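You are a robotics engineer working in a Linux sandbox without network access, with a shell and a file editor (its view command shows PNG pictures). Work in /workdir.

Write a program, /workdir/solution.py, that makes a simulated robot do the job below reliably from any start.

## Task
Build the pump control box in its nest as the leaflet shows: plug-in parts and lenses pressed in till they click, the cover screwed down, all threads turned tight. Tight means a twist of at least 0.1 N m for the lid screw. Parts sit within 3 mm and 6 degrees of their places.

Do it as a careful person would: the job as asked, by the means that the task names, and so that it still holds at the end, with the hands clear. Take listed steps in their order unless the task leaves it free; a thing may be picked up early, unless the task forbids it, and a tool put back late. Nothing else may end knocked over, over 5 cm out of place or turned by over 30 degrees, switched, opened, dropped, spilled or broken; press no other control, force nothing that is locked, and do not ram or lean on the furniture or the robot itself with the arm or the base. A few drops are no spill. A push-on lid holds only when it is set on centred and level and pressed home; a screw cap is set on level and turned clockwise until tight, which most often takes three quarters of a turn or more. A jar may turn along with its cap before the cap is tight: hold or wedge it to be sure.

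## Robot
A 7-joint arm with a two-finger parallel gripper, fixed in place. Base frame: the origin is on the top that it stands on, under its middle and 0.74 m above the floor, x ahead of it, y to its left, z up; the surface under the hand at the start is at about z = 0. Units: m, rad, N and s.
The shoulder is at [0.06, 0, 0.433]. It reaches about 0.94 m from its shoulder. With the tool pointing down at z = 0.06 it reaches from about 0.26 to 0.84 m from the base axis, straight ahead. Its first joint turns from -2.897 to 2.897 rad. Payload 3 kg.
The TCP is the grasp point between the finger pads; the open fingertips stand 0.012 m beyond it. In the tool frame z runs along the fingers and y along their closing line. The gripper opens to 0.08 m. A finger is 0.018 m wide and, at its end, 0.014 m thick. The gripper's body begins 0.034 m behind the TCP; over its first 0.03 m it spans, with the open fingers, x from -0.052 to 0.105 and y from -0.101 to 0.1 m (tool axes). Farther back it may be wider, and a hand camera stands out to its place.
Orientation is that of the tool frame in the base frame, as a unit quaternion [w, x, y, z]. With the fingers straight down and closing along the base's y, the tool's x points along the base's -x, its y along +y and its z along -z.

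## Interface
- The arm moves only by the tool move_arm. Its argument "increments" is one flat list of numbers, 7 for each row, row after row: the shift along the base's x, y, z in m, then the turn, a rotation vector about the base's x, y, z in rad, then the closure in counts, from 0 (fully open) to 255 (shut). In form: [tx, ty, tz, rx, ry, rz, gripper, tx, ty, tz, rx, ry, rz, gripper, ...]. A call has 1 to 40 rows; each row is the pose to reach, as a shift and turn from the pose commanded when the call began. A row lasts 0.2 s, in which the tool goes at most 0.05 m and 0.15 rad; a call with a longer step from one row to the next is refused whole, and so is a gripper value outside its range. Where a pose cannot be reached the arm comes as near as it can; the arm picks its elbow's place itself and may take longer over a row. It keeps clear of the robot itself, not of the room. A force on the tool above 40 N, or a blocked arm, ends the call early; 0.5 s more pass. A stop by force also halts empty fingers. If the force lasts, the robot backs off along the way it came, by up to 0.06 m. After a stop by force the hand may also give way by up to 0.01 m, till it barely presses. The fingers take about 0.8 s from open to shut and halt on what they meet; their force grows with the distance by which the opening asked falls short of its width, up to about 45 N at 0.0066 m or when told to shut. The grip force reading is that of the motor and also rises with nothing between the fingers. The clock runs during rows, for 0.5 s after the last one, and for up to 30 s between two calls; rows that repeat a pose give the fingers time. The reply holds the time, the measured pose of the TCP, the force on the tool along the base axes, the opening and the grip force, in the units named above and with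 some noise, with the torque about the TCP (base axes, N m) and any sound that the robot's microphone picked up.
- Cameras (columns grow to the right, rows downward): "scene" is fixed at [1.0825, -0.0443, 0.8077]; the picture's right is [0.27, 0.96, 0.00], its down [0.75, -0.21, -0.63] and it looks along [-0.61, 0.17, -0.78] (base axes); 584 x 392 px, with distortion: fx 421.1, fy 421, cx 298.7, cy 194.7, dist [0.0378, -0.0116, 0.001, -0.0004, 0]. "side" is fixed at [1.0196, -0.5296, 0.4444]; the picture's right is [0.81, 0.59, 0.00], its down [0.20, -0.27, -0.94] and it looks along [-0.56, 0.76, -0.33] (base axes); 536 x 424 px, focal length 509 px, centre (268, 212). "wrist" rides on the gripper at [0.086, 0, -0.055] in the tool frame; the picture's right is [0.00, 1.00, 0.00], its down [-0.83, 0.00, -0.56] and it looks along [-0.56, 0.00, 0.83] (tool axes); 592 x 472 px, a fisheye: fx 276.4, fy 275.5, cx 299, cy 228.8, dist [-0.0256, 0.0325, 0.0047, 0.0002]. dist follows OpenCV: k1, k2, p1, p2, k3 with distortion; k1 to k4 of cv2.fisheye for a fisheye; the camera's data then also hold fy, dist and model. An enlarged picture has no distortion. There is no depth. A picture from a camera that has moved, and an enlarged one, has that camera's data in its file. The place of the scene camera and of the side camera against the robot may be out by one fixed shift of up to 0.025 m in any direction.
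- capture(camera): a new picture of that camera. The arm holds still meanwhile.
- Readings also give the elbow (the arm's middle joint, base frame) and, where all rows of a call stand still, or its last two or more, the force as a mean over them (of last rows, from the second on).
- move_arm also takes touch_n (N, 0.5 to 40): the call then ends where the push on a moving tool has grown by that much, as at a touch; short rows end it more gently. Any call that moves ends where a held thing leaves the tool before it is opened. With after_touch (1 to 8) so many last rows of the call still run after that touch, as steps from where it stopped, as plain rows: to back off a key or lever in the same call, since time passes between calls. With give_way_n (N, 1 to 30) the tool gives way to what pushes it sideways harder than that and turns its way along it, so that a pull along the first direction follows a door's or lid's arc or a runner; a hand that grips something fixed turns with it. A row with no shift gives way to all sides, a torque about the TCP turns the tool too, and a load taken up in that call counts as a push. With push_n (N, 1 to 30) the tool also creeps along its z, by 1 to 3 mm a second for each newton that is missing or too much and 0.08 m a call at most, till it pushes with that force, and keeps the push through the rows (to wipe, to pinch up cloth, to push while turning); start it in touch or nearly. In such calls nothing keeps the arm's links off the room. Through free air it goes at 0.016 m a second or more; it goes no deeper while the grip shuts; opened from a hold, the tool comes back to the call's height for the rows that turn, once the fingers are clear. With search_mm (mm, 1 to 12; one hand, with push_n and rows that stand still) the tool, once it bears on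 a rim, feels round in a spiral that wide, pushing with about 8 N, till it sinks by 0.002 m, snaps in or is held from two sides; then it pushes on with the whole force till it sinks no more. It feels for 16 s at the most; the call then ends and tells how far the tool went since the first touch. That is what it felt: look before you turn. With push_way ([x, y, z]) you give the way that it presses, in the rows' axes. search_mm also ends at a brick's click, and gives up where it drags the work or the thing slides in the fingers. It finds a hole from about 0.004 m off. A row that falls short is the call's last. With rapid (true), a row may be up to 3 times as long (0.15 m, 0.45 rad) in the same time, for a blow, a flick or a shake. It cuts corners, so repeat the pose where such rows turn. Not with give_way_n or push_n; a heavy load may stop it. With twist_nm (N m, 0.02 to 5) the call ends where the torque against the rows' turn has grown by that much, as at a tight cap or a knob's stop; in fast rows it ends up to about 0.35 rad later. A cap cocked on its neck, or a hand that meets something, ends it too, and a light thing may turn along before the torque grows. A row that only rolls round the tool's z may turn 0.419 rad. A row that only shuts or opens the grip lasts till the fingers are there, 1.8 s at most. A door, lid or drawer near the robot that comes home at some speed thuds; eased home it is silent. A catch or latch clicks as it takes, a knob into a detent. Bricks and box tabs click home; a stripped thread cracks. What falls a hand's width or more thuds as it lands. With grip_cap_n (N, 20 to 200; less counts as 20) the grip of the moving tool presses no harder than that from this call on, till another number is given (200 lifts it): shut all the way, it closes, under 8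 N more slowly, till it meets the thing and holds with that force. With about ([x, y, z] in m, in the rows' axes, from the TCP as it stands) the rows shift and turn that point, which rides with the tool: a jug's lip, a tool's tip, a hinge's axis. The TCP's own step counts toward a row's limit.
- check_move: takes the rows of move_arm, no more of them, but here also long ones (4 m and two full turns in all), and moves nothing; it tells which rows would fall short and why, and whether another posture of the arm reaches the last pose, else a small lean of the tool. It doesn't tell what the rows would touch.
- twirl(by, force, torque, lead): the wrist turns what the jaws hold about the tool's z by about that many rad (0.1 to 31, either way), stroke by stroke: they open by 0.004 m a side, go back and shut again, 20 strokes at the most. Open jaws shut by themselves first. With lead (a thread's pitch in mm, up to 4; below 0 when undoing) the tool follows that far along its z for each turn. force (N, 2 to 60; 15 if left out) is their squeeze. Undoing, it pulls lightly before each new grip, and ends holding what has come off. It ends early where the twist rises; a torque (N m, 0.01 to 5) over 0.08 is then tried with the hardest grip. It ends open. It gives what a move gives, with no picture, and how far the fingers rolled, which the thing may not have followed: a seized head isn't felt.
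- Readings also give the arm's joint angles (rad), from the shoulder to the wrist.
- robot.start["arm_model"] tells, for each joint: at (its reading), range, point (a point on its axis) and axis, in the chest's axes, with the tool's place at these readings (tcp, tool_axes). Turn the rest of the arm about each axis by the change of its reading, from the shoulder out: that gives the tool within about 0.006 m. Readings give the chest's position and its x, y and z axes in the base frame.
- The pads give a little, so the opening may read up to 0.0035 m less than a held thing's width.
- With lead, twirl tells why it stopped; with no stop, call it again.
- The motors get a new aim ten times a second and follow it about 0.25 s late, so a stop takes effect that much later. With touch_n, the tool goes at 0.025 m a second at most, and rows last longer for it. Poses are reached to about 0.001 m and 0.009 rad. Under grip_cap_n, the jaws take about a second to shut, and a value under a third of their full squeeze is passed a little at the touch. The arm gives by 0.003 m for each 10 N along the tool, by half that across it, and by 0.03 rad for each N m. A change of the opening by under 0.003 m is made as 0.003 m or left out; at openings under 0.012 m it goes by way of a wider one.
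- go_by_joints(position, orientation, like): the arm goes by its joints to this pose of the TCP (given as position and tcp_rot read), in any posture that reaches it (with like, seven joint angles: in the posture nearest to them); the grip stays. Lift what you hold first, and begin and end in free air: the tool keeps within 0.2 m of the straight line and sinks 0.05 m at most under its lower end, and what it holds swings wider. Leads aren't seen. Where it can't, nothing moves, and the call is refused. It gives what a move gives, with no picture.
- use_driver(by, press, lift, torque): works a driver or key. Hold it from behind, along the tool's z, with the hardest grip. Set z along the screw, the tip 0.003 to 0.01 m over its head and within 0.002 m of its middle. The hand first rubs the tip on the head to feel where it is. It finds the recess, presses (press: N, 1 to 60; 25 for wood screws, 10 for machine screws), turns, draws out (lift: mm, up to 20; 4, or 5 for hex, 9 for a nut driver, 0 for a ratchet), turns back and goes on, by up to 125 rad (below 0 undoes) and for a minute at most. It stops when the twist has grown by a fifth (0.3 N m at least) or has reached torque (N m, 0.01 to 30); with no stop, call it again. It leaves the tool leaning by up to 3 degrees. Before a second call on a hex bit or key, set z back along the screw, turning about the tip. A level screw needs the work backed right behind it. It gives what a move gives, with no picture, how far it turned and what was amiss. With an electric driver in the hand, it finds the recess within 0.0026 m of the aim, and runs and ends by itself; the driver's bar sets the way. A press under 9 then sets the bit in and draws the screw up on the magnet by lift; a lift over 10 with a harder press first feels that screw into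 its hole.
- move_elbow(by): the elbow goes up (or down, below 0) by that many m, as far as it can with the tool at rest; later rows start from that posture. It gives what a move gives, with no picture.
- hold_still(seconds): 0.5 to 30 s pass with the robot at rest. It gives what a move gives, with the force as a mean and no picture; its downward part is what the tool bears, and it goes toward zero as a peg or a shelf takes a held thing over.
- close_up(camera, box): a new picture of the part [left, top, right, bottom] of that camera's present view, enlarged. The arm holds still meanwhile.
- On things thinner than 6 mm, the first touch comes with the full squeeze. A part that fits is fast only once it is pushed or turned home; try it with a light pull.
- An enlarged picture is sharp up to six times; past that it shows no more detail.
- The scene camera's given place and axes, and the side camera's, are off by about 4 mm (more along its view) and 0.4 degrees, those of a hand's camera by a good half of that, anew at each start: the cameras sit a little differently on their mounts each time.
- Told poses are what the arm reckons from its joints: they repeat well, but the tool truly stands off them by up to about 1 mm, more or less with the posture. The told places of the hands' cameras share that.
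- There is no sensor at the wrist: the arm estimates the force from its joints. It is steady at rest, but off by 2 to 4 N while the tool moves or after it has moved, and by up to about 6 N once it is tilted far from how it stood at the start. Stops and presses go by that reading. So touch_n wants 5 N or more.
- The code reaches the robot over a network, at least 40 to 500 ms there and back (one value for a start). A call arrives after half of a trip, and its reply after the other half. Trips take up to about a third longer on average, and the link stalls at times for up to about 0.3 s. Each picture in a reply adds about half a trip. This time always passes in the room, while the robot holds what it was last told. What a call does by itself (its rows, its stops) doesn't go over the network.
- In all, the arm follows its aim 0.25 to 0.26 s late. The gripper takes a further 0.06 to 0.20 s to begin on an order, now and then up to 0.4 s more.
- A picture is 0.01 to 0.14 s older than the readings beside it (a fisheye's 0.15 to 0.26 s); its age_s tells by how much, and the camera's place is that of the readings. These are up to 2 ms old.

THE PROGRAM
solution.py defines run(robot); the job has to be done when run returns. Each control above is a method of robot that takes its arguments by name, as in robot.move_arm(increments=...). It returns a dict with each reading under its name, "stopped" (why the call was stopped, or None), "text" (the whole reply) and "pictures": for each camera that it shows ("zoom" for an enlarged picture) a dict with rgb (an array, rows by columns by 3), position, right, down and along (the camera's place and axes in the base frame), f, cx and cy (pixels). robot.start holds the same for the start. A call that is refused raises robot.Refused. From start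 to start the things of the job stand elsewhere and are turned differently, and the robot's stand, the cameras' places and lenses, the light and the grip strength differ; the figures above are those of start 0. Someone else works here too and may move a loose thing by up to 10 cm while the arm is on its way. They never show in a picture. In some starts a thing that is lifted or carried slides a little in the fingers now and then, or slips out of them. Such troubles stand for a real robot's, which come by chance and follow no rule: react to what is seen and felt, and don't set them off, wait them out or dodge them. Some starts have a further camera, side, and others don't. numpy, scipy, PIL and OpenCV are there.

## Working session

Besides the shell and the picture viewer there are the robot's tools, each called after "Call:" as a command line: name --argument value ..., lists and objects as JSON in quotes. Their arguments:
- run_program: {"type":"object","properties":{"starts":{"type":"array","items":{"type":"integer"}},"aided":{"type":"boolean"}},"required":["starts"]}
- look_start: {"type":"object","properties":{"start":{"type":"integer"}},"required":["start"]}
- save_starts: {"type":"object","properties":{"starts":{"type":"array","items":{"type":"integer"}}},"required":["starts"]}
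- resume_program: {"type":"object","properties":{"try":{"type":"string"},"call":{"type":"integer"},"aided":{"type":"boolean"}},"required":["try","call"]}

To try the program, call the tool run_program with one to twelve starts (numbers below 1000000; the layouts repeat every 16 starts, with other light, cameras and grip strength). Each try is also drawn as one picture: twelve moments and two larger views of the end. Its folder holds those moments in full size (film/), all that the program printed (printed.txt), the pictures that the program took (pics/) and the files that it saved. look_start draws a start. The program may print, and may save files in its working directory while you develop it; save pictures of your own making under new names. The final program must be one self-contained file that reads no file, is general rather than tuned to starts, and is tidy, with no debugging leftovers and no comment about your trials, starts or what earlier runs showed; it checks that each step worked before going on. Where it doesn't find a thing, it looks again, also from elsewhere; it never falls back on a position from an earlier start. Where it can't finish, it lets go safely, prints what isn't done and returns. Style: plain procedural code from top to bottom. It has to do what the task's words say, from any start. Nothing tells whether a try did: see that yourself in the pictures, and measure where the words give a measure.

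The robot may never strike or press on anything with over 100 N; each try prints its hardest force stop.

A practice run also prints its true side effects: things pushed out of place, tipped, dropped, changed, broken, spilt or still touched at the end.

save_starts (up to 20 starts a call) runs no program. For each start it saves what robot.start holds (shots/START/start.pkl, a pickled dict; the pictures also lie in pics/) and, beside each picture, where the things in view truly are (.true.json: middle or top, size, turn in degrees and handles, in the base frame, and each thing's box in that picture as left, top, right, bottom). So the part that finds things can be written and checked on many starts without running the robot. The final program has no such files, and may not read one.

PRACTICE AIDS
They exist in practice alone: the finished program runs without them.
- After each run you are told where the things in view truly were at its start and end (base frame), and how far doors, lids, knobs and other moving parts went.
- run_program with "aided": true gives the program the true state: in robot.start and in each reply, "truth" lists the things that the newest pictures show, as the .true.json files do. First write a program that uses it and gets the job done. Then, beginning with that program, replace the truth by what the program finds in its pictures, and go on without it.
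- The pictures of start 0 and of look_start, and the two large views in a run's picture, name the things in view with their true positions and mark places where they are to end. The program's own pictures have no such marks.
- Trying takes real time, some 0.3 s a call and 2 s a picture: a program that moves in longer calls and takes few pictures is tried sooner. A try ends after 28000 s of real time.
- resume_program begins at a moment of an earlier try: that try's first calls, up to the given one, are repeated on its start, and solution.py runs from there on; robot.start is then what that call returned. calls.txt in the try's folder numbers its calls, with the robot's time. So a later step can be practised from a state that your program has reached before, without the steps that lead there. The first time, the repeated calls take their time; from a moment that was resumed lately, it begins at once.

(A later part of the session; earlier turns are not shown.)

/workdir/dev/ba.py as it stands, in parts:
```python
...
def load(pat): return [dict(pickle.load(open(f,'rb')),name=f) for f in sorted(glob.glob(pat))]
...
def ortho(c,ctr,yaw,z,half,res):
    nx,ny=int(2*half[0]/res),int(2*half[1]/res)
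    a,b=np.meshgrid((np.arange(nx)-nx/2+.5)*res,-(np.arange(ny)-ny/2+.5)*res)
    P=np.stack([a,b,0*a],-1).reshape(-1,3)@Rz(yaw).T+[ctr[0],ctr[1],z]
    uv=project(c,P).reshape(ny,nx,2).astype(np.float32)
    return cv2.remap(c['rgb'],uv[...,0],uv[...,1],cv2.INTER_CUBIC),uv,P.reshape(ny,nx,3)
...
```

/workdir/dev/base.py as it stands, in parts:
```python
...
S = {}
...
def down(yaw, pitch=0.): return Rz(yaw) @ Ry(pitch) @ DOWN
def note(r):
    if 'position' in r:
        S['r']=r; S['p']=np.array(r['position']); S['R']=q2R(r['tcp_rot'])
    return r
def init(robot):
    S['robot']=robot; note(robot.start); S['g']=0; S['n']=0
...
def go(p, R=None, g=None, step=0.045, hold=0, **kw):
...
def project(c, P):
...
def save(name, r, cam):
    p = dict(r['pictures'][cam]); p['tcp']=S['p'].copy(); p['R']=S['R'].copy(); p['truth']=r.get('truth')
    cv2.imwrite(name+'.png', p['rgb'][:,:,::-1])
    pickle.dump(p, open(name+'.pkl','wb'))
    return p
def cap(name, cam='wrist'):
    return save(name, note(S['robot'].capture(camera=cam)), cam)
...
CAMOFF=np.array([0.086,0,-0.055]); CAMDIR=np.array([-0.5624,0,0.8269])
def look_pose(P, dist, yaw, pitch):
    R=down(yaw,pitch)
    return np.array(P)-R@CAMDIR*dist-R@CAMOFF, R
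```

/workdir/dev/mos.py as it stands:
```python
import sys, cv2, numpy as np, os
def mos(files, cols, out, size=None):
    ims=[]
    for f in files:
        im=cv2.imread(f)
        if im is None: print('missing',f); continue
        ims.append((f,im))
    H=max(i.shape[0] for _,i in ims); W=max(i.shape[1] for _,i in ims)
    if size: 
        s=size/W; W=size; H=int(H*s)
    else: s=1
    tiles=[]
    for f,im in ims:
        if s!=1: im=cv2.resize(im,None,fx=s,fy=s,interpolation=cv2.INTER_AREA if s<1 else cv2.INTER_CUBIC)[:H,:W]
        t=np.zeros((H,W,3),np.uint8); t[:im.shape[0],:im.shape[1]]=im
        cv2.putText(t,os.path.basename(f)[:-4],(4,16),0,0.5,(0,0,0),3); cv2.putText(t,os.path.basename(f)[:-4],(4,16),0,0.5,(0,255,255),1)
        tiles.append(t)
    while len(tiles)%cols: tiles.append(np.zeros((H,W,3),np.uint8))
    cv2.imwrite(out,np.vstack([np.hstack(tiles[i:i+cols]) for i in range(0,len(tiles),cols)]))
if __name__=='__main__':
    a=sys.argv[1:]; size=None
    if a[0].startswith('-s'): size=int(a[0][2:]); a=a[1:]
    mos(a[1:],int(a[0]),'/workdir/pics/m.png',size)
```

```bash
cd /workdir; cat >> dev/ba.py <<'EOF'
def grid(im,res,step=0.01):
    im=np.ascontiguousarray(im); h,w=im.shape[:2]
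    for k in range(-30,31):
        x=int(round(w/2+k*step/res-.5)); y=int(round(h/2-k*step/res-.5))
        if 0<=x<w:
            for yy in range(0,h,int(step/res)): pass
            cv2.line(im,(x,0),(x,12),(255,255,0),1); cv2.putText(im,str(int(round(k*step*1000))),(x-10,24),0,0.4,(255,255,0),1)
        if 0<=y<h:
            cv2.line(im,(0,y),(12,y),(255,255,0),1); cv2.putText(im,str(int(round(k*step*1000))),(14,y+4),0,0.4,(255,255,0),1)
    for i in range(-30,31):
        for j in range(-30,31):
            x=int(round(w/2+i*step/res-.5)); y=int(round(h/2-j*step/res-.5))
            if 0<=x<w and 0<=y<h: cv2.circle(im,(x,y),1,(255,0,255),-1)
    return im
def stack(cs,ctr,yaw,z,half,res):
    L=[]
    for c in cs:
        im,uv,P=ortho(c,ctr,yaw,z,half,res); im=im.astype(np.float32)
        im[(uv[...,0]<1)|(uv[...,0]>590)|(uv[...,1]<1)|(uv[...,1]>590)]=np.nan; L.append(im)
    return np.nan_to_num(np.nanmedian(L,0)).astype(np.uint8)
EOF
python3 - <<'EOF' 2>/dev/null
import sys; sys.path.insert(0,'/workdir/dev')
from ba import *
cc=pickle.load(open('dev/board_cams.pkl','rb'))
im=stack(cc[6:],[0.203,0.305],np.radians(-2),0.0075,[0.08,0.062],0.0001)
cv2.imwrite('pics/m.png',grid(im,0.0001)[:,:,::-1])
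EOF
```

```text
(no output)
```

View /workdir/pics/m.png

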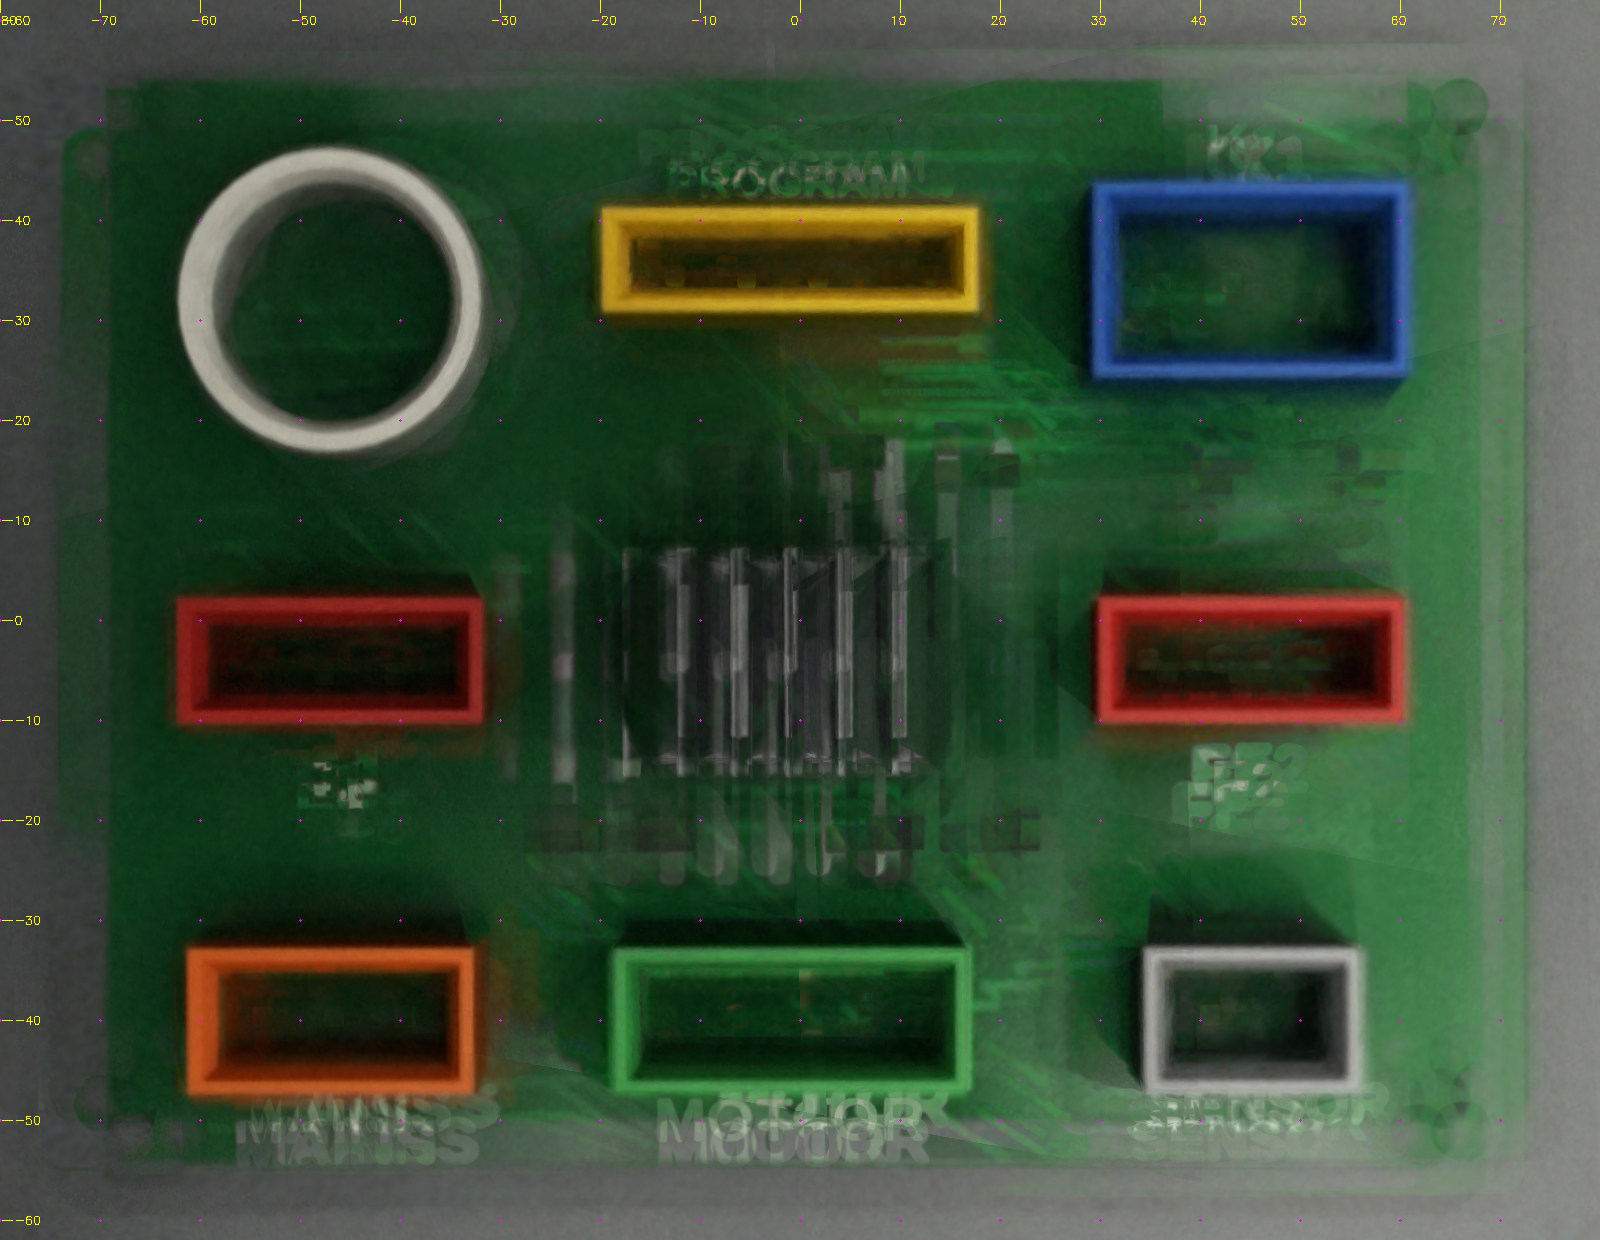

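```bash
cd /workdir/runs/004_start13; python3 ../../dev/mos.py 3 bx00.png bx02.png bx04.png bxw0.png bxw1.png bxw2.png bxw3.png fing.png sc.png
```

```text
(no output)
```

View /workdir/pics/m.png

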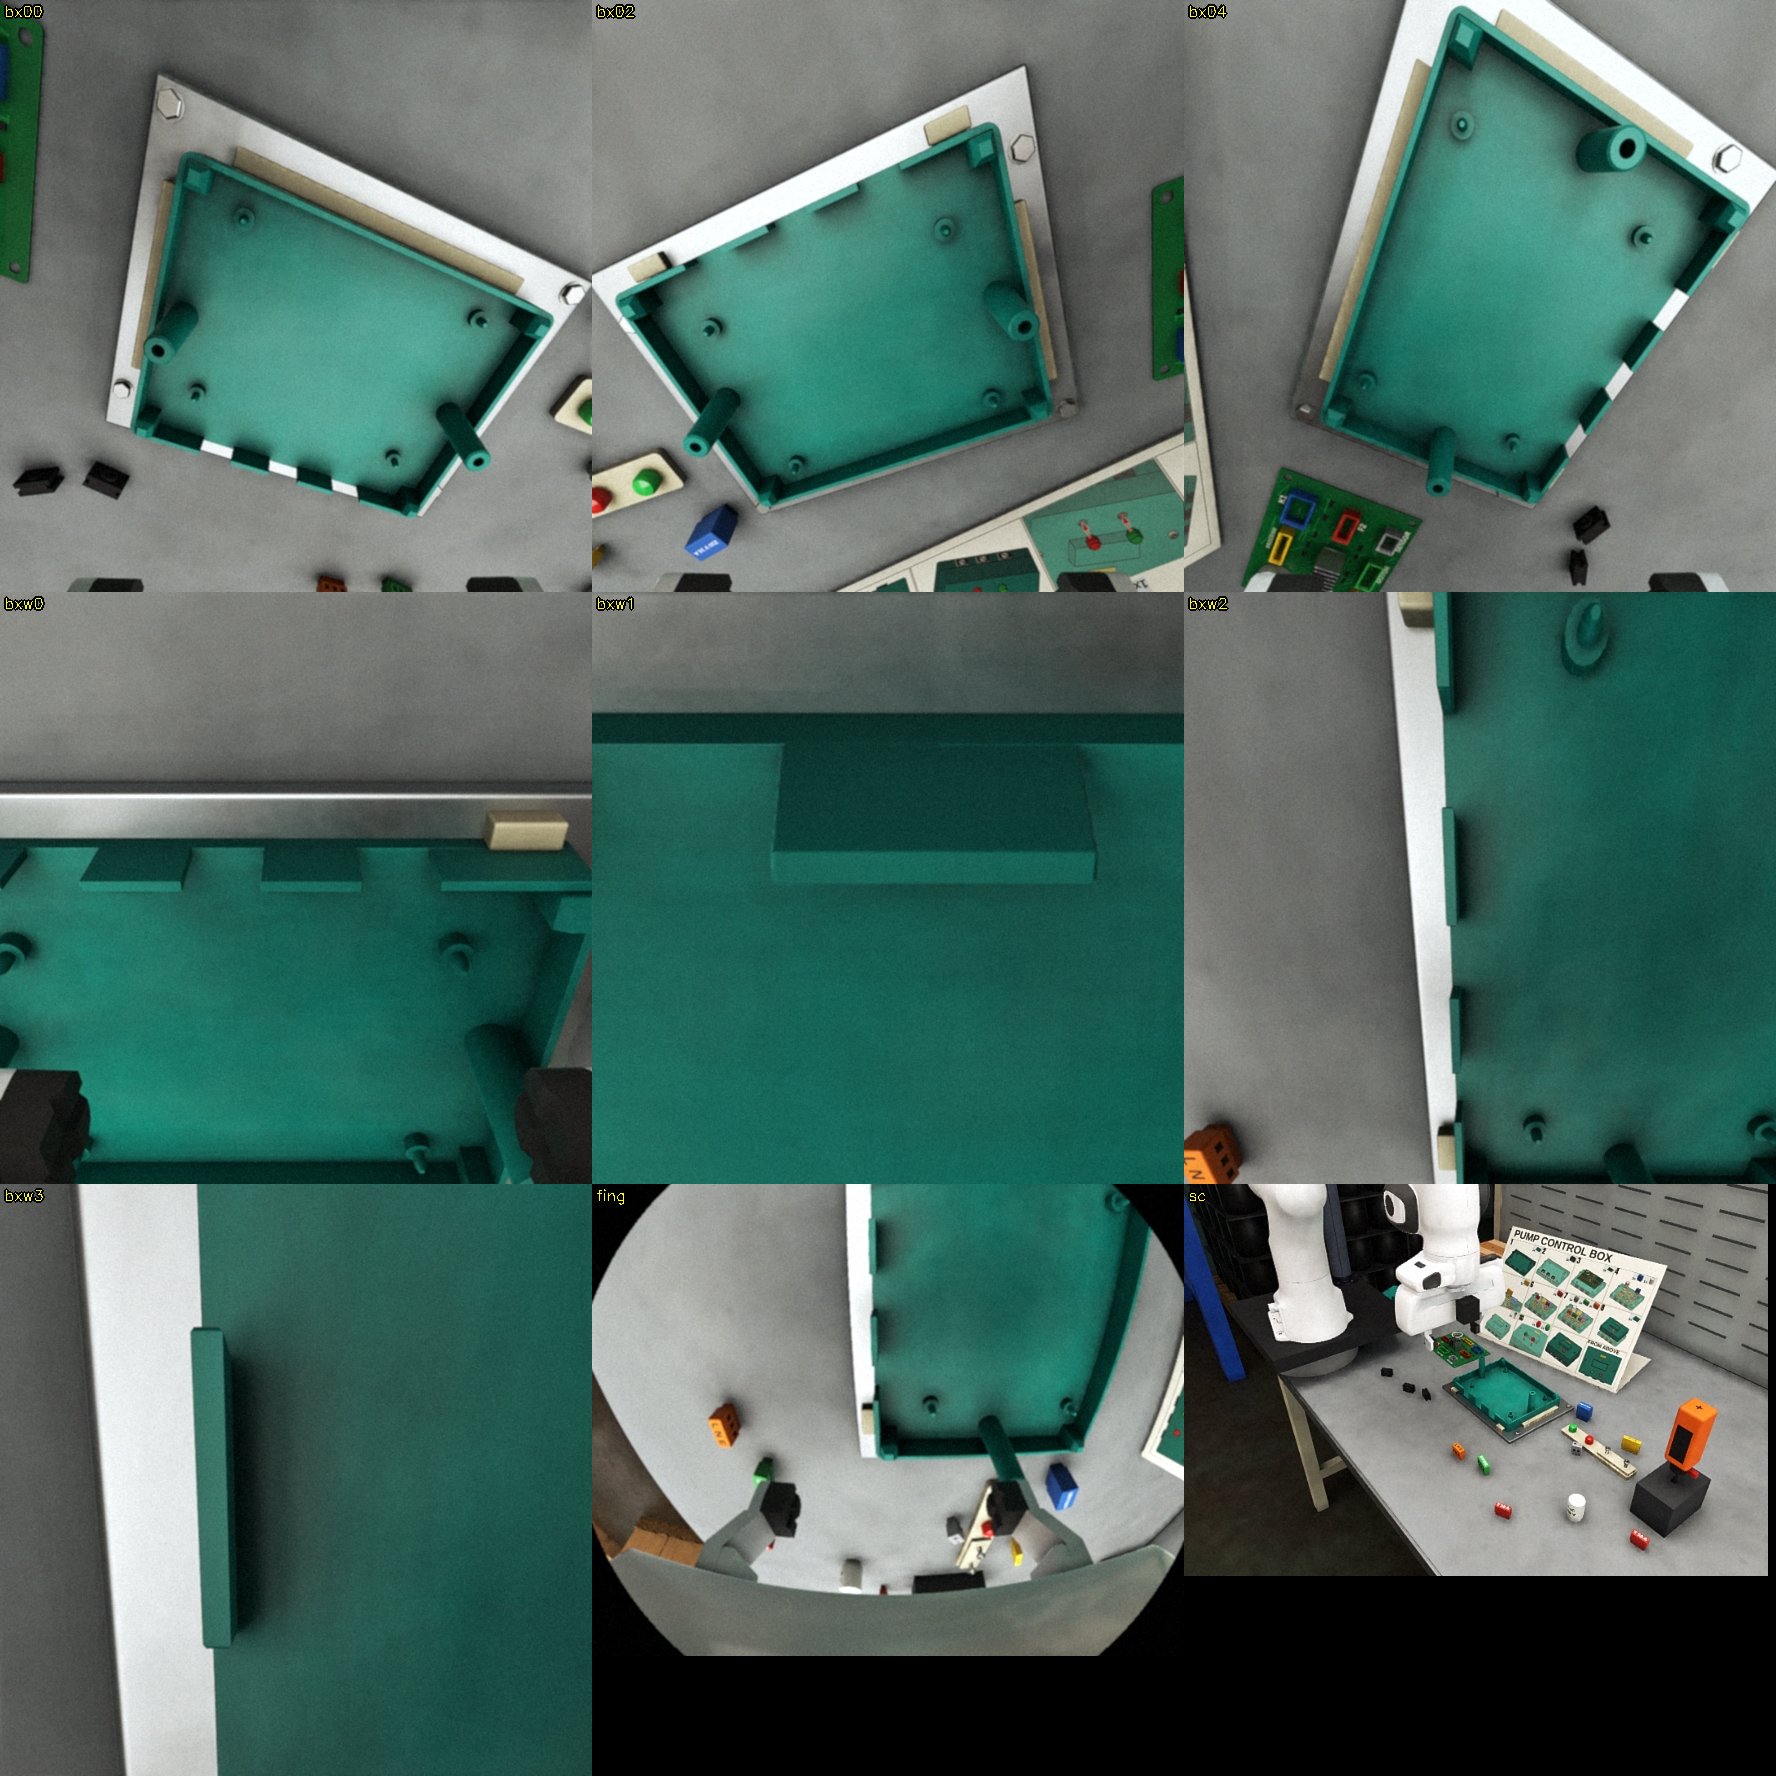

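```bash
cd /workdir; python3 - <<'EOF'
s=open('dev/base.py').read()
s+='''
def wristcam():
    R=S['R']; c=dict(S['robot'].start['pictures']['wrist']) if 'wrist' in S['robot'].start.get('pictures',{}) else None
    TC=np.array([[0,1,0],[-0.8269,0,-0.5624],[-0.5624,0,0.8269]]).T
    M=R@TC
    return dict(position=S['p']+R@CAMOFF,right=M[:,0],down=M[:,1],along=M[:,2],f=276.4,fy=275.5,cx=299.,cy=228.8,dist=[-0.0256,0.0325,0.0047,0.0002],model='fisheye')
def zoom(name,P,rad):
    c=wristcam(); d=np.linalg.norm(np.array(P)-c['position'])
    half=max(20,276*rad/d)
    u,v=project(c,P)[0]
    box=[int(max(0,u-half)),int(max(0,v-half)),int(min(592,u+half)),int(min(472,v+half))]
    r=note(S['robot'].close_up(camera='wrist', box=box))
    p=save(name,r,'zoom'); print(name,box,p['f'],p['cx'],p['cy'],p['rgb'].shape)
    return p
'''
open('dev/base.py','w').write(s)
EOF
cat > dev/e3.py <<'EOF'
def run(robot):
    init(robot)
    go([0.5,0.1,0.2], down(0))
    # precision test with exact bookkeeping
    p0=None
    for k,(d,hold) in enumerate([([0,0,0],2),([0.02,0,0],0),([0,0,0],3),([-0.02,0,0],3),([0.0005,0,0],1),([0.0005,0,0],1),([0.0005,0,0],1),([0,0.0005,0],1),([0,0.0005,0],1),([0,0.0005,0],1),([-.0005,-.0005,0],1),([-.0005,-.0005,0],1),([-.0005,-.0005,0],1),([0,0,-0.04],1),([0,0,-0.002],1),([0,0,-0.002],1),([0,0,0.044],1),([0,0,0],5)]):
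        r=note(robot.move_arm(increments=(list(d)+[0,0,0,0])*(1+hold)))
        if p0 is None: p0=np.zeros(3); print(r['text'])
        p0=p0+d
        print(d,hold,'err',(S['p']-p0-[0.5,0.1,0.2])*1e3,r['tcp_rot'],r['t'],r['contact_force'])
    parts={'grom':([0.336,0.127,0.009],-12),'mains':([0.537,0.075,0.013],-1),'motor':([0.596,0.091,0.013],-14),'fuse':([0.701,0.052,0.012],26),'cap':([0.776,0.148,0.022],0),'sensor':([0.671,0.263,0.013],32),'module':([0.73,0.352,0.016],17),'relay':([0.606,0.355,0.018],13),'lens':([0.625,0.3,0.014],0),'screw':([0.715,0.3,0.016],0)}
    for n,(P,y) in parts.items():
        P=np.array(P); y=np.radians(y); rad=0.03 if n in('cap','relay','module') else 0.022
        a=np.arctan2(P[1],P[0]-.06)
        go(S['p']*[1,1,0]+[0,0,0.14])
        p,R=look_pose(P,0.19,a,0.59); go(p*[1,1,0]+[0,0,0.14],R); go(p,R,hold=1); zoom(n+'_0',P,rad)
        p,R=look_pose(P,0.17,y,-0.1); go(p,R,hold=1); zoom(n+'_1',P,rad)
        p,R=look_pose(P,0.17,y+np.pi/2,-0.2); go(p,R,hold=1); zoom(n+'_2',P,rad)
        if n in('grom','mains','fuse'):
            go(p+[0,0,0.02],down(y))
            p,R=look_pose(P,0.17,y-np.pi/2,-0.2); go(p,R,hold=1); zoom(n+'_3',P,rad)
        go(S['p']+[0,0,0.03],down(a))
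    go([0.6,0.2,0.15],down(0.3)); cap('drv'); zoom('drv0',[0.85,0.3,0.1],0.14)
    go([0.45,0.15,0.3],down(0.3))
    go([0.33,0.1,0.3],down(2.9)); cap('stand')
    go([0.25,0.3,0.3],down(2.9)); cap('stand1')
    C=np.array([-0.039,0.303,0.04]); k=0
    for yaw in (4.2,3.2,2.2,1.2,0.2):
        go([-0.02,0.33,0.25],down(yaw),hold=2); zoom(f'cv{k}',C,0.125); k+=1
    cap('stand2')
EOF
cat dev/base.py dev/e3.py > solution.py
```

```text
(no output)
```

Call:
run_program --starts '[13]'

```text
start 13: the program ran to its end; ended at 256 s after 137 calls; force stops 0; side effects: none; picture: runs/005_start13/film.png
truly, at the start (base frame, m): cable grommet middle [0.291, 0.109, 0.009], turned 29.0 degrees; cable grommet middle [0.336, 0.127, 0.009], turned -12.0 degrees; cable grommet middle [0.204, 0.1, 0.009], turned 41.0 degrees; control board middle [0.203, 0.305, 0.014], turned -2.0 degrees; control box cover middle [-0.039, 0.303, 0.029], turned 26.0 degrees; mains plug middle [0.537, 0.075, 0.013], turned -1.0 degrees; motor plug middle [0.596, 0.091, 0.013], turned -14.0 degrees; sensor plug middle [0.671, 0.263, 0.013], turned 32.0 degrees; fuse carrier middle [0.701, 0.052, 0.012], turned 26.0 degrees; fuse carrier middle [0.878, 0.187, 0.012], turned 8.0 degrees; motor relay middle [0.606, 0.355, 0.018], turned 13.0 degrees; program module middle [0.73, 0.352, 0.016], turned 17.0 degrees; plug-in capacitor middle [0.776, 0.148, 0.022], turned 0.0 degrees; green lamp lens middle [0.625, 0.3, 0.014], turned 0.0 degrees; red lamp lens middle [0.67, 0.3, 0.014], turned 0.0 degrees; lid screw middle [0.715, 0.3, 0.016], turned 0.0 degrees
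truly, at the end (base frame, m): cable grommet middle [0.291, 0.109, 0.009], turned 29.0 degrees; cable grommet middle [0.336, 0.127, 0.009], turned -12.0 degrees; cable grommet middle [0.204, 0.1, 0.009], turned 41.0 degrees; control board middle [0.203, 0.305, 0.014], turned -2.0 degrees; control box cover middle [-0.039, 0.303, 0.029], turned 26.0 degrees; mains plug middle [0.537, 0.075, 0.013], turned -1.0 degrees; motor plug middle [0.596, 0.091, 0.013], turned -14.0 degrees; sensor plug middle [0.671, 0.263, 0.013], turned 32.0 degrees; fuse carrier middle [0.701, 0.052, 0.012], turned 26.0 degrees; fuse carrier middle [0.878, 0.187, 0.012], turned 8.0 degrees; motor relay middle [0.606, 0.355, 0.018], turned 13.0 degrees; program module middle [0.73, 0.352, 0.016], turned 17.0 degrees; plug-in capacitor middle [0.776, 0.148, 0.022], turned 0.0 degrees; green lamp lens middle [0.625, 0.3, 0.014], turned 0.0 degrees; red lamp lens middle [0.67, 0.3, 0.014], turned 0.0 degrees; lid screw middle [0.715, 0.3, 0.016], turned 0.0 degrees
-0.0001] stop None F [0.5, 0.7, 1.2] gap 0.08 j [0.204, 0.956, 0.271, 1.557, -0.456, 0.602, 0.724] None
screw_1 [263, 193, 334, 264] 2208.5 299.9 298.4 (592, 592, 3)
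go [0.715  0.2736 0.098 ] -> [0.7143 0.2739 0.0971] rerr [ 0.0002  0.0044 -0.001 ] stop None F [1.2, 0.8, 2.0] gap 0.08 j [-0.195, 1.141, 0.686, 1.491, -0.677, 0.702, -0.906] None
screw_2 [262, 193, 334, 265] 2208.5 304.0 294.3 (592, 592, 3)
go [0.7143 0.2739 0.1271] -> [0.7156 0.2741 0.1278] rerr [-0.0015 -0.0024  0.0021] stop None F [0.7, 0.6, 0.8] gap 0.08 j [0.052, 0.981, 0.429, 1.457, -0.49, 0.813, 0.225] None
go [0.6  0.2  0.15] -> [0.5992 0.2002 0.1498] rerr [ 0.0056  0.0029 -0.001 ] stop None F [0.8, 2.8, 1.2] gap 0.08 j [-0.115, 0.616, 0.445, 2.086, -0.513, 0.545, 0.403] None
drv0 [211, 312, 420, 472] 530.8 242.9 -138.9 (592, 592, 3)
go [0.45 0.15 0.3 ] -> [0.4507 0.1486 0.3004] rerr [-0.0034 -0.0046 -0.003 ] stop None F [1.4, 0.9, 1.4] gap 0.08 j [-0.332, -0.22, 0.719, 2.639, 0.234, 0.686, -0.11] None
go [0.33 0.1  0.3 ] -> [0.3301 0.1014 0.3002] rerr [ 0.0035 -0.0045 -0.005 ] stop None F [1.6, 0.9, 3.3] gap 0.08 j [0.253, -0.625, 0.138, 3.03, 0.117, 0.74, -2.625] None
go [0.25 0.3  0.3 ] -> [0.2493 0.2988 0.3002] rerr [0.0002 0.002  0.0029] stop None F [1.6, -0.2, 0.7] gap 0.08 j [0.543, -0.414, 0.517, 2.833, 0.311, 0.695, -2.115] None
go [-0.02  0.33  0.25] -> [-0.0203  0.3311  0.2499] rerr [-0.0069 -0.004   0.004 ] stop None F [2.7, 0.4, 0.2] gap 0.08 j [1.203, -0.309, 0.709, 2.899, 0.421, 0.51, -2.679] None
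cv0 [179, 63, 416, 300] 556.9 300.2 424.7 (592, 592, 3)
go [-0.02  0.33  0.25] -> [-0.02    0.3302  0.2498] rerr [ 0.0001 -0.002  -0.0036] stop None F [1.6, 0.9, 1.7] gap 0.08 j [1.136, -0.325, 0.784, 2.894, 0.468, 0.529, -1.721] None
cv1 [203, 49, 444, 289] 525.6 226.2 458.4 (592, 592, 3)
go [-0.02  0.33  0.25] -> [-0.0197  0.3302  0.2497] rerr [-0.0027 -0.0009 -0.0009] stop None F [-0.2, 1.5, 1.0] gap 0.08 j [1.14, -0.325, 0.782, 2.897, 0.464, 0.524, -0.714] None
cv2 [206, 16, 455, 265] 462.9 208.6 522.7 (592, 592, 3)
go [-0.02  0.33  0.25] -> [-0.0198  0.3297  0.2502] rerr [-0.0005 -0.0028  0.0018] stop None F [1.1, 0.8, 1.9] gap 0.08 j [1.159, -0.325, 0.761, 2.899, 0.456, 0.525, 0.295] None
cv3 [179, 0, 434, 247] 440.9 275.0 549.1 (592, 592, 3)
go [-0.02  0.33  0.25] -> [-0.0199  0.33    0.25  ] rerr [-0.0006  0.006   0.0017] stop None F [1.9, 0.4, 0.7] gap 0.08 j [1.15, -0.325, 0.771, 2.897, 0.449, 0.525, 1.302] None
cv4 [149, 0, 402, 253] 437.6 360.8 548.8 (592, 592, 3)
```

```bash
cd /workdir/runs/005_start13; head -34 printed.txt | cut -c1-200; python3 ../../dev/mos.py -s480 4 grom_?.png mains_?.png fuse_?.png screw_?.png lens_2.png
```

```text
go [0.5 0.1 0.2] -> [0.4996 0.1003 0.2001] rerr [0.002 0.    0.   ] stop None F [0.6, -0.5, 0.1] gap 0.08 j [0.248, 0.18, -0.023, 2.562, 0.007, 0.4, 0.22] None
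t: 3.5
position: [0.4996, 0.1, 0.2003]
tcp_rot: [0.0, 0.0, 1.0, 0.0]
contact_force: [0.6, -0.5, 0.0]
mean force: [0.67, -0.5, 0.02]
ft_torque: [0.25, -0.03, -0.15]
finger_gap: 0.08
grasp_force: 0.0
joint angles: [0.246, 0.18, -0.023, 2.562, 0.009, 0.4, 0.216]
elbow: [0.1941, 0.0319, 0.7291]
joints allow a turn about the tool's z of: [2.618, -4.538]
chest position: [0.0, -0.0001, 0.433]
chest axes: [[1.0, 0.0, 0.0], [0.0, 1.0, 0.0], [0.0, 0.0, 1.0]]
[0, 0, 0] 2 err [-0.4  0.   0.3] [0.0, 0.0, 1.0, 0.0] 3.5 [0.6, -0.5, 0.0]
[0.02, 0, 0] 0 err [ 0.2  0.1 -0.2] [-0.001, 0.0, 1.0, 0.0] 4.9 [0.6, -1.3, 2.1]
[0, 0, 0] 3 err [ 0.1  0.2 -0.1] [0.0, 0.0, 1.0, 0.0] 6.8 [0.5, -1.4, 2.0]
[-0.02, 0, 0] 3 err [-0.3 -0.3  0.1] [0.0, 0.0, 1.0, 0.0] 8.6 [0.7, -1.3, 1.7]
[0.0005, 0, 0] 1 err [-0.8 -0.3  0.1] [0.0, 0.0, 1.0, 0.0] 9.9 [0.7, -1.3, 1.7]
[0.0005, 0, 0] 1 err [ 0.3 -0.2  0.2] [0.0, 0.0, 1.0, 0.0] 11.4 [-1.4, -0.3, 1.2]
[0.0005, 0, 0] 1 err [-0.2 -0.2  0.2] [0.0, 0.0, 1.0, 0.0] 12.7 [-1.4, -0.3, 1.2]
[0, 0.0005, 0] 1 err [-0.2 -0.7  0.2] [0.0, 0.0, 1.0, 0.0] 14.1 [-1.4, -0.2, 1.2]
[0, 0.0005, 0] 1 err [ 0.4 -0.3  0.2] [0.0, 0.0, 1.0, 0.0] 15.5 [-1.2, -0.3, 0.8]
[0, 0.0005, 0] 1 err [-0.4 -0.1  0. ] [0.0, 0.0, 1.0, 0.0] 16.9 [-0.9, -0.7, 0.6]
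[-0.0005, -0.0005, 0] 1 err [ 0.1  0.3 -0.1] [0.0, 0.0, 1.0, 0.0] 18.4 [-0.8, -0.7, 0.5]
[-0.0005, -0.0005, 0] 1 err [-0.  -0.2  0. ] [0.0, 0.0, 1.0, 0.0] 19.8 [-1.4, -0.2, 0.6]
[-0.0005, -0.0005, 0] 1 err [-0.4 -0.5  0. ] [0.0, 0.0, 1.0, 0.0] 21.2 [-1.0, -0.4, 0.8]
[0, 0, -0.04] 1 err [-0.1 -0.3 -0.1] [0.0, 0.0, 1.0, 0.0] 22.6 [1.0, 0.2, 1.4]
[0, 0, -0.002] 1 err [-0.3 -0.3  0.4] [0.0, 0.0, 1.0, 0.0] 24.0 [1.2, 1.1, 2.6]
[0, 0, -0.002] 1 err [-0.2 -0.4 -0.1] [0.0, 0.0, 1.0, 0.0] 25.3 [1.0, 0.9, 1.3]
[0, 0, 0.044] 1 err [-0.1 -0.5  0.3] [0.0, 0.0, 1.0, 0.0] 26.7 [0.4, 1.1, -0.4]
[0, 0, 0] 5 err [-0.1 -0.5  0.1] [0.0, 0.0, 1.0, 0.0] 28.9 [0.3, 1.1, -0.3]
go [0.4999 0.0995 0.14  ] -> [0.5007 0.0999 0.1392] rerr [0. 0. 0.] stop None F [-0.2, 0.5, 4.3] gap 0.08 j [0.239, 0.365, -0.012, 2.529, 0.017, 0.248, 0.209] None
go [0.3719 0.1435 0.14  ] -> [0.3705 0.1433 0.1407] rerr [ 0.0013  0.0005 -0.0008] stop None F [1.7, 1.0, 1.2] gap 0.08 j [0.316, 0.354, 0.106, 2.475, -0.052, 0.906, 0.04] None
```

View /workdir/pics/m.png

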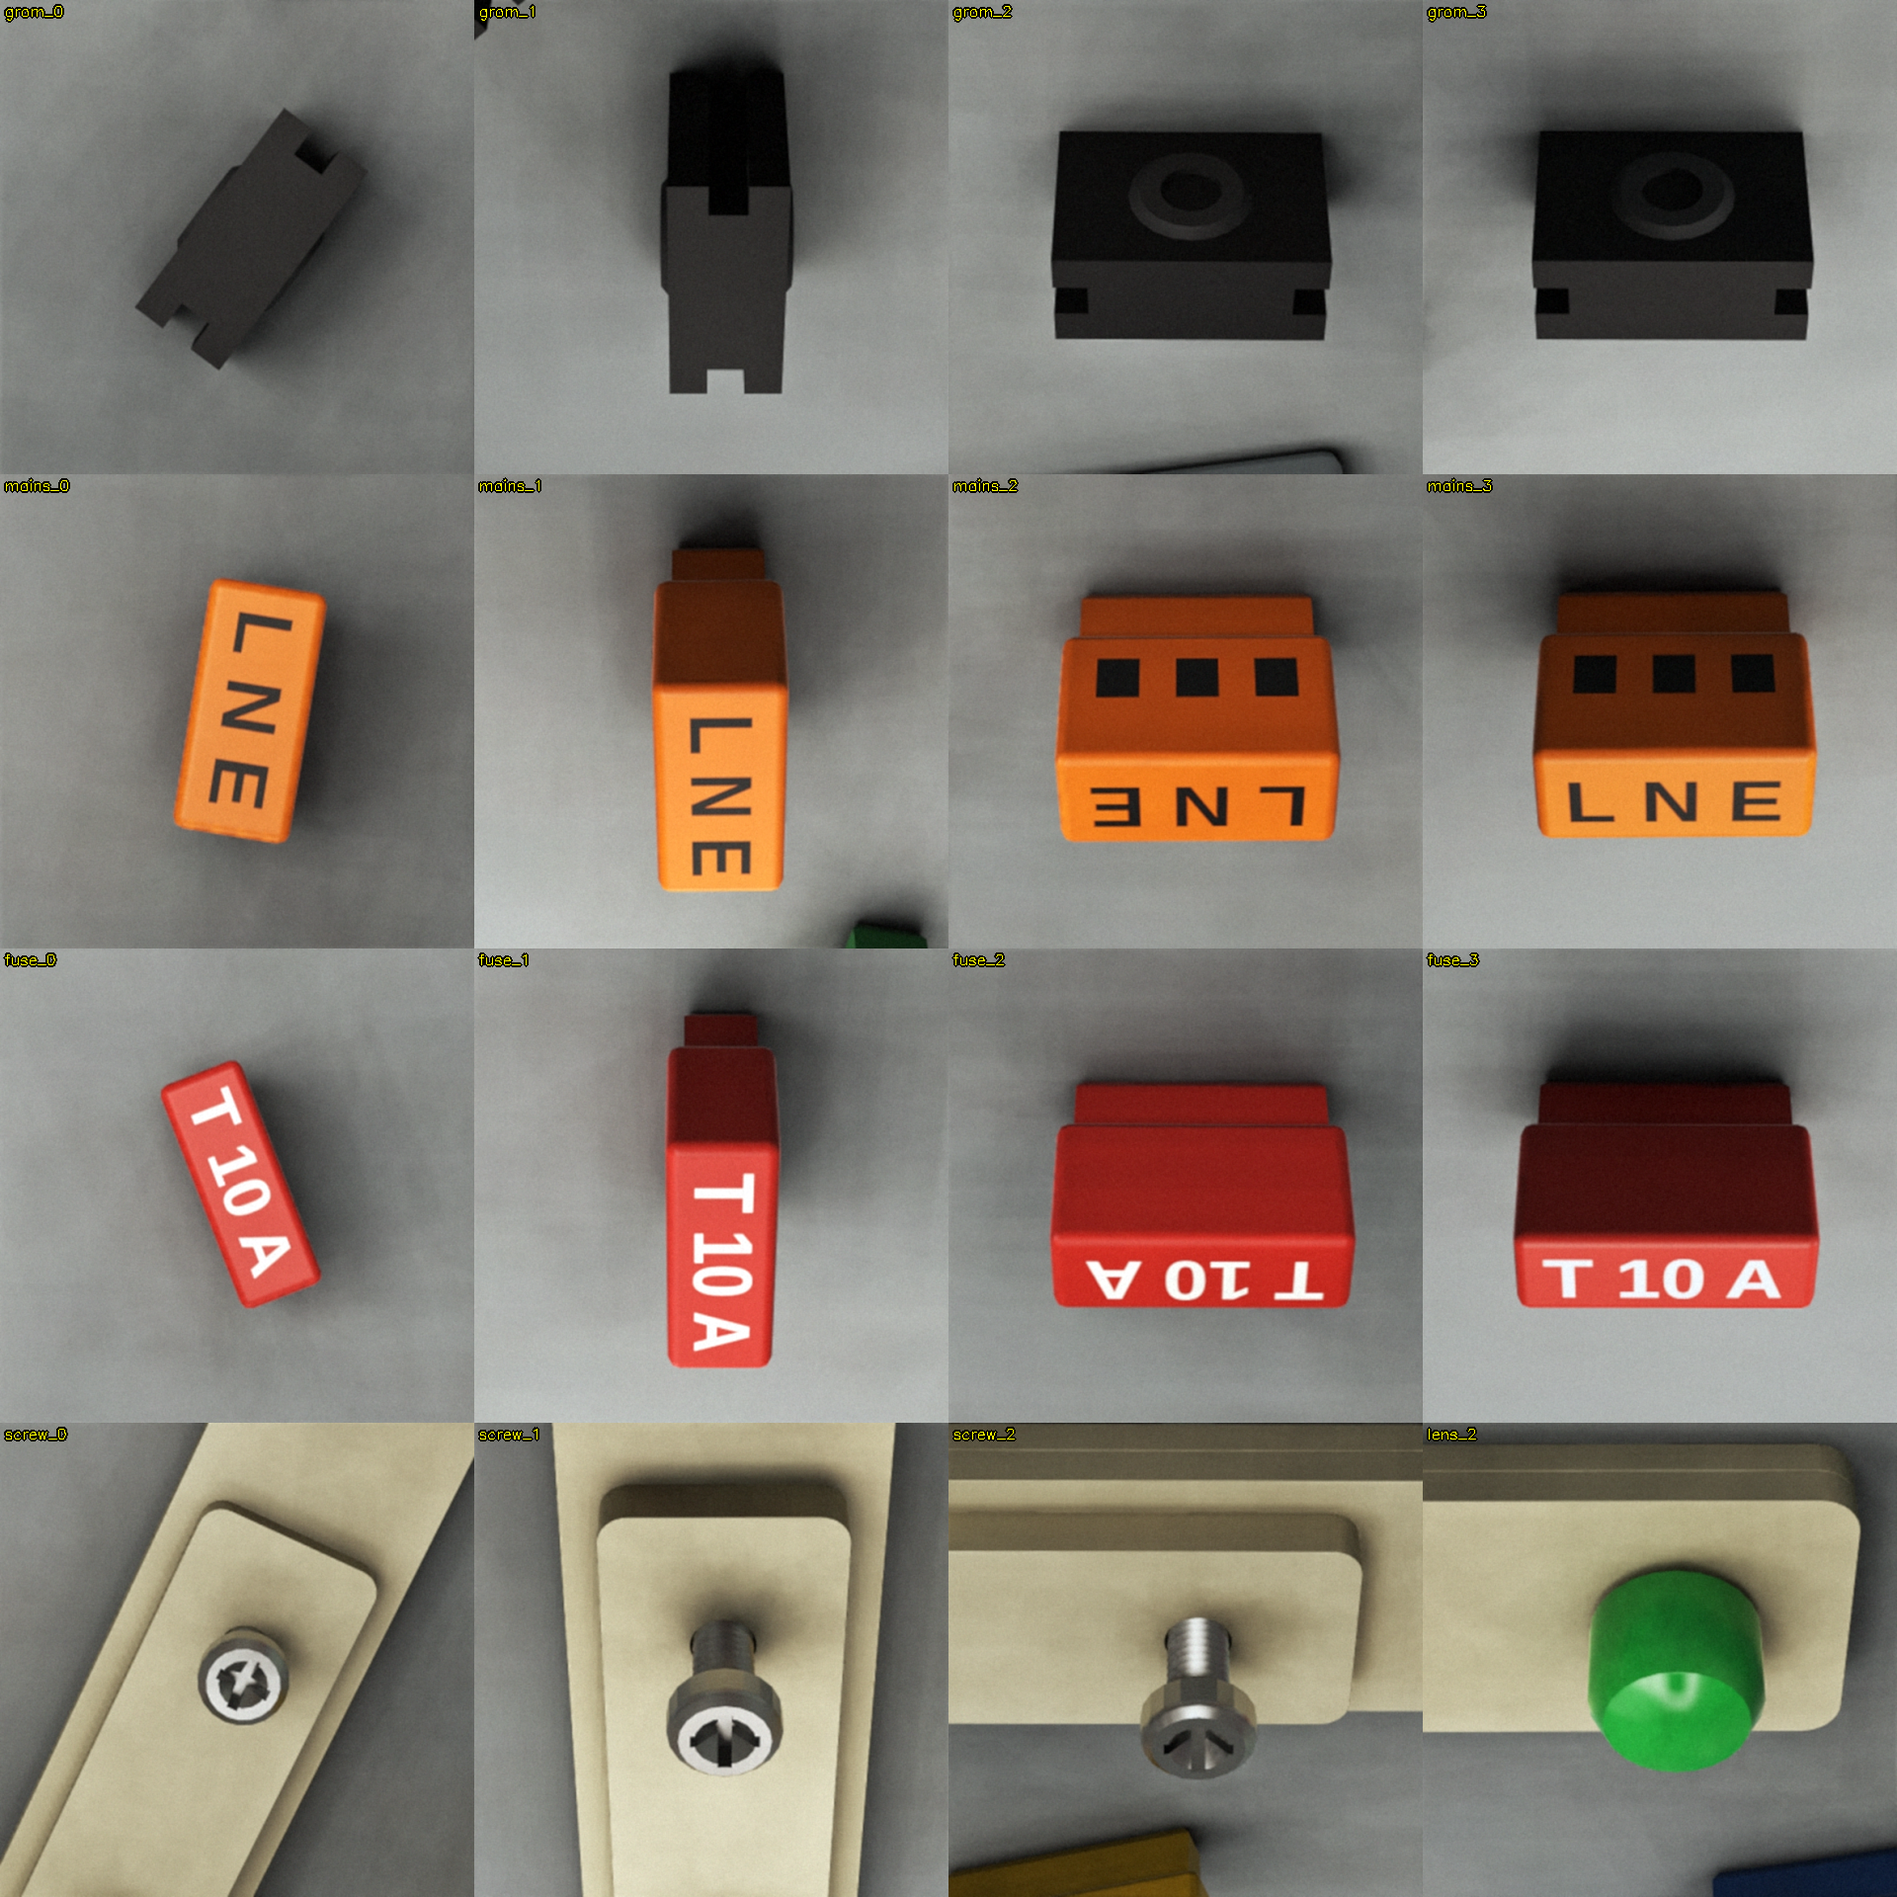

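```bash
cd /workdir/runs/005_start13; python3 ../../dev/mos.py -s400 5 motor_[02].png sensor_[02].png lens_0.png cap_?.png module_[12].png relay_?.png drv0.png drv.png stand.png stand1.png stand2.png cv1.png cv3.png
```

```text
(no output)
```

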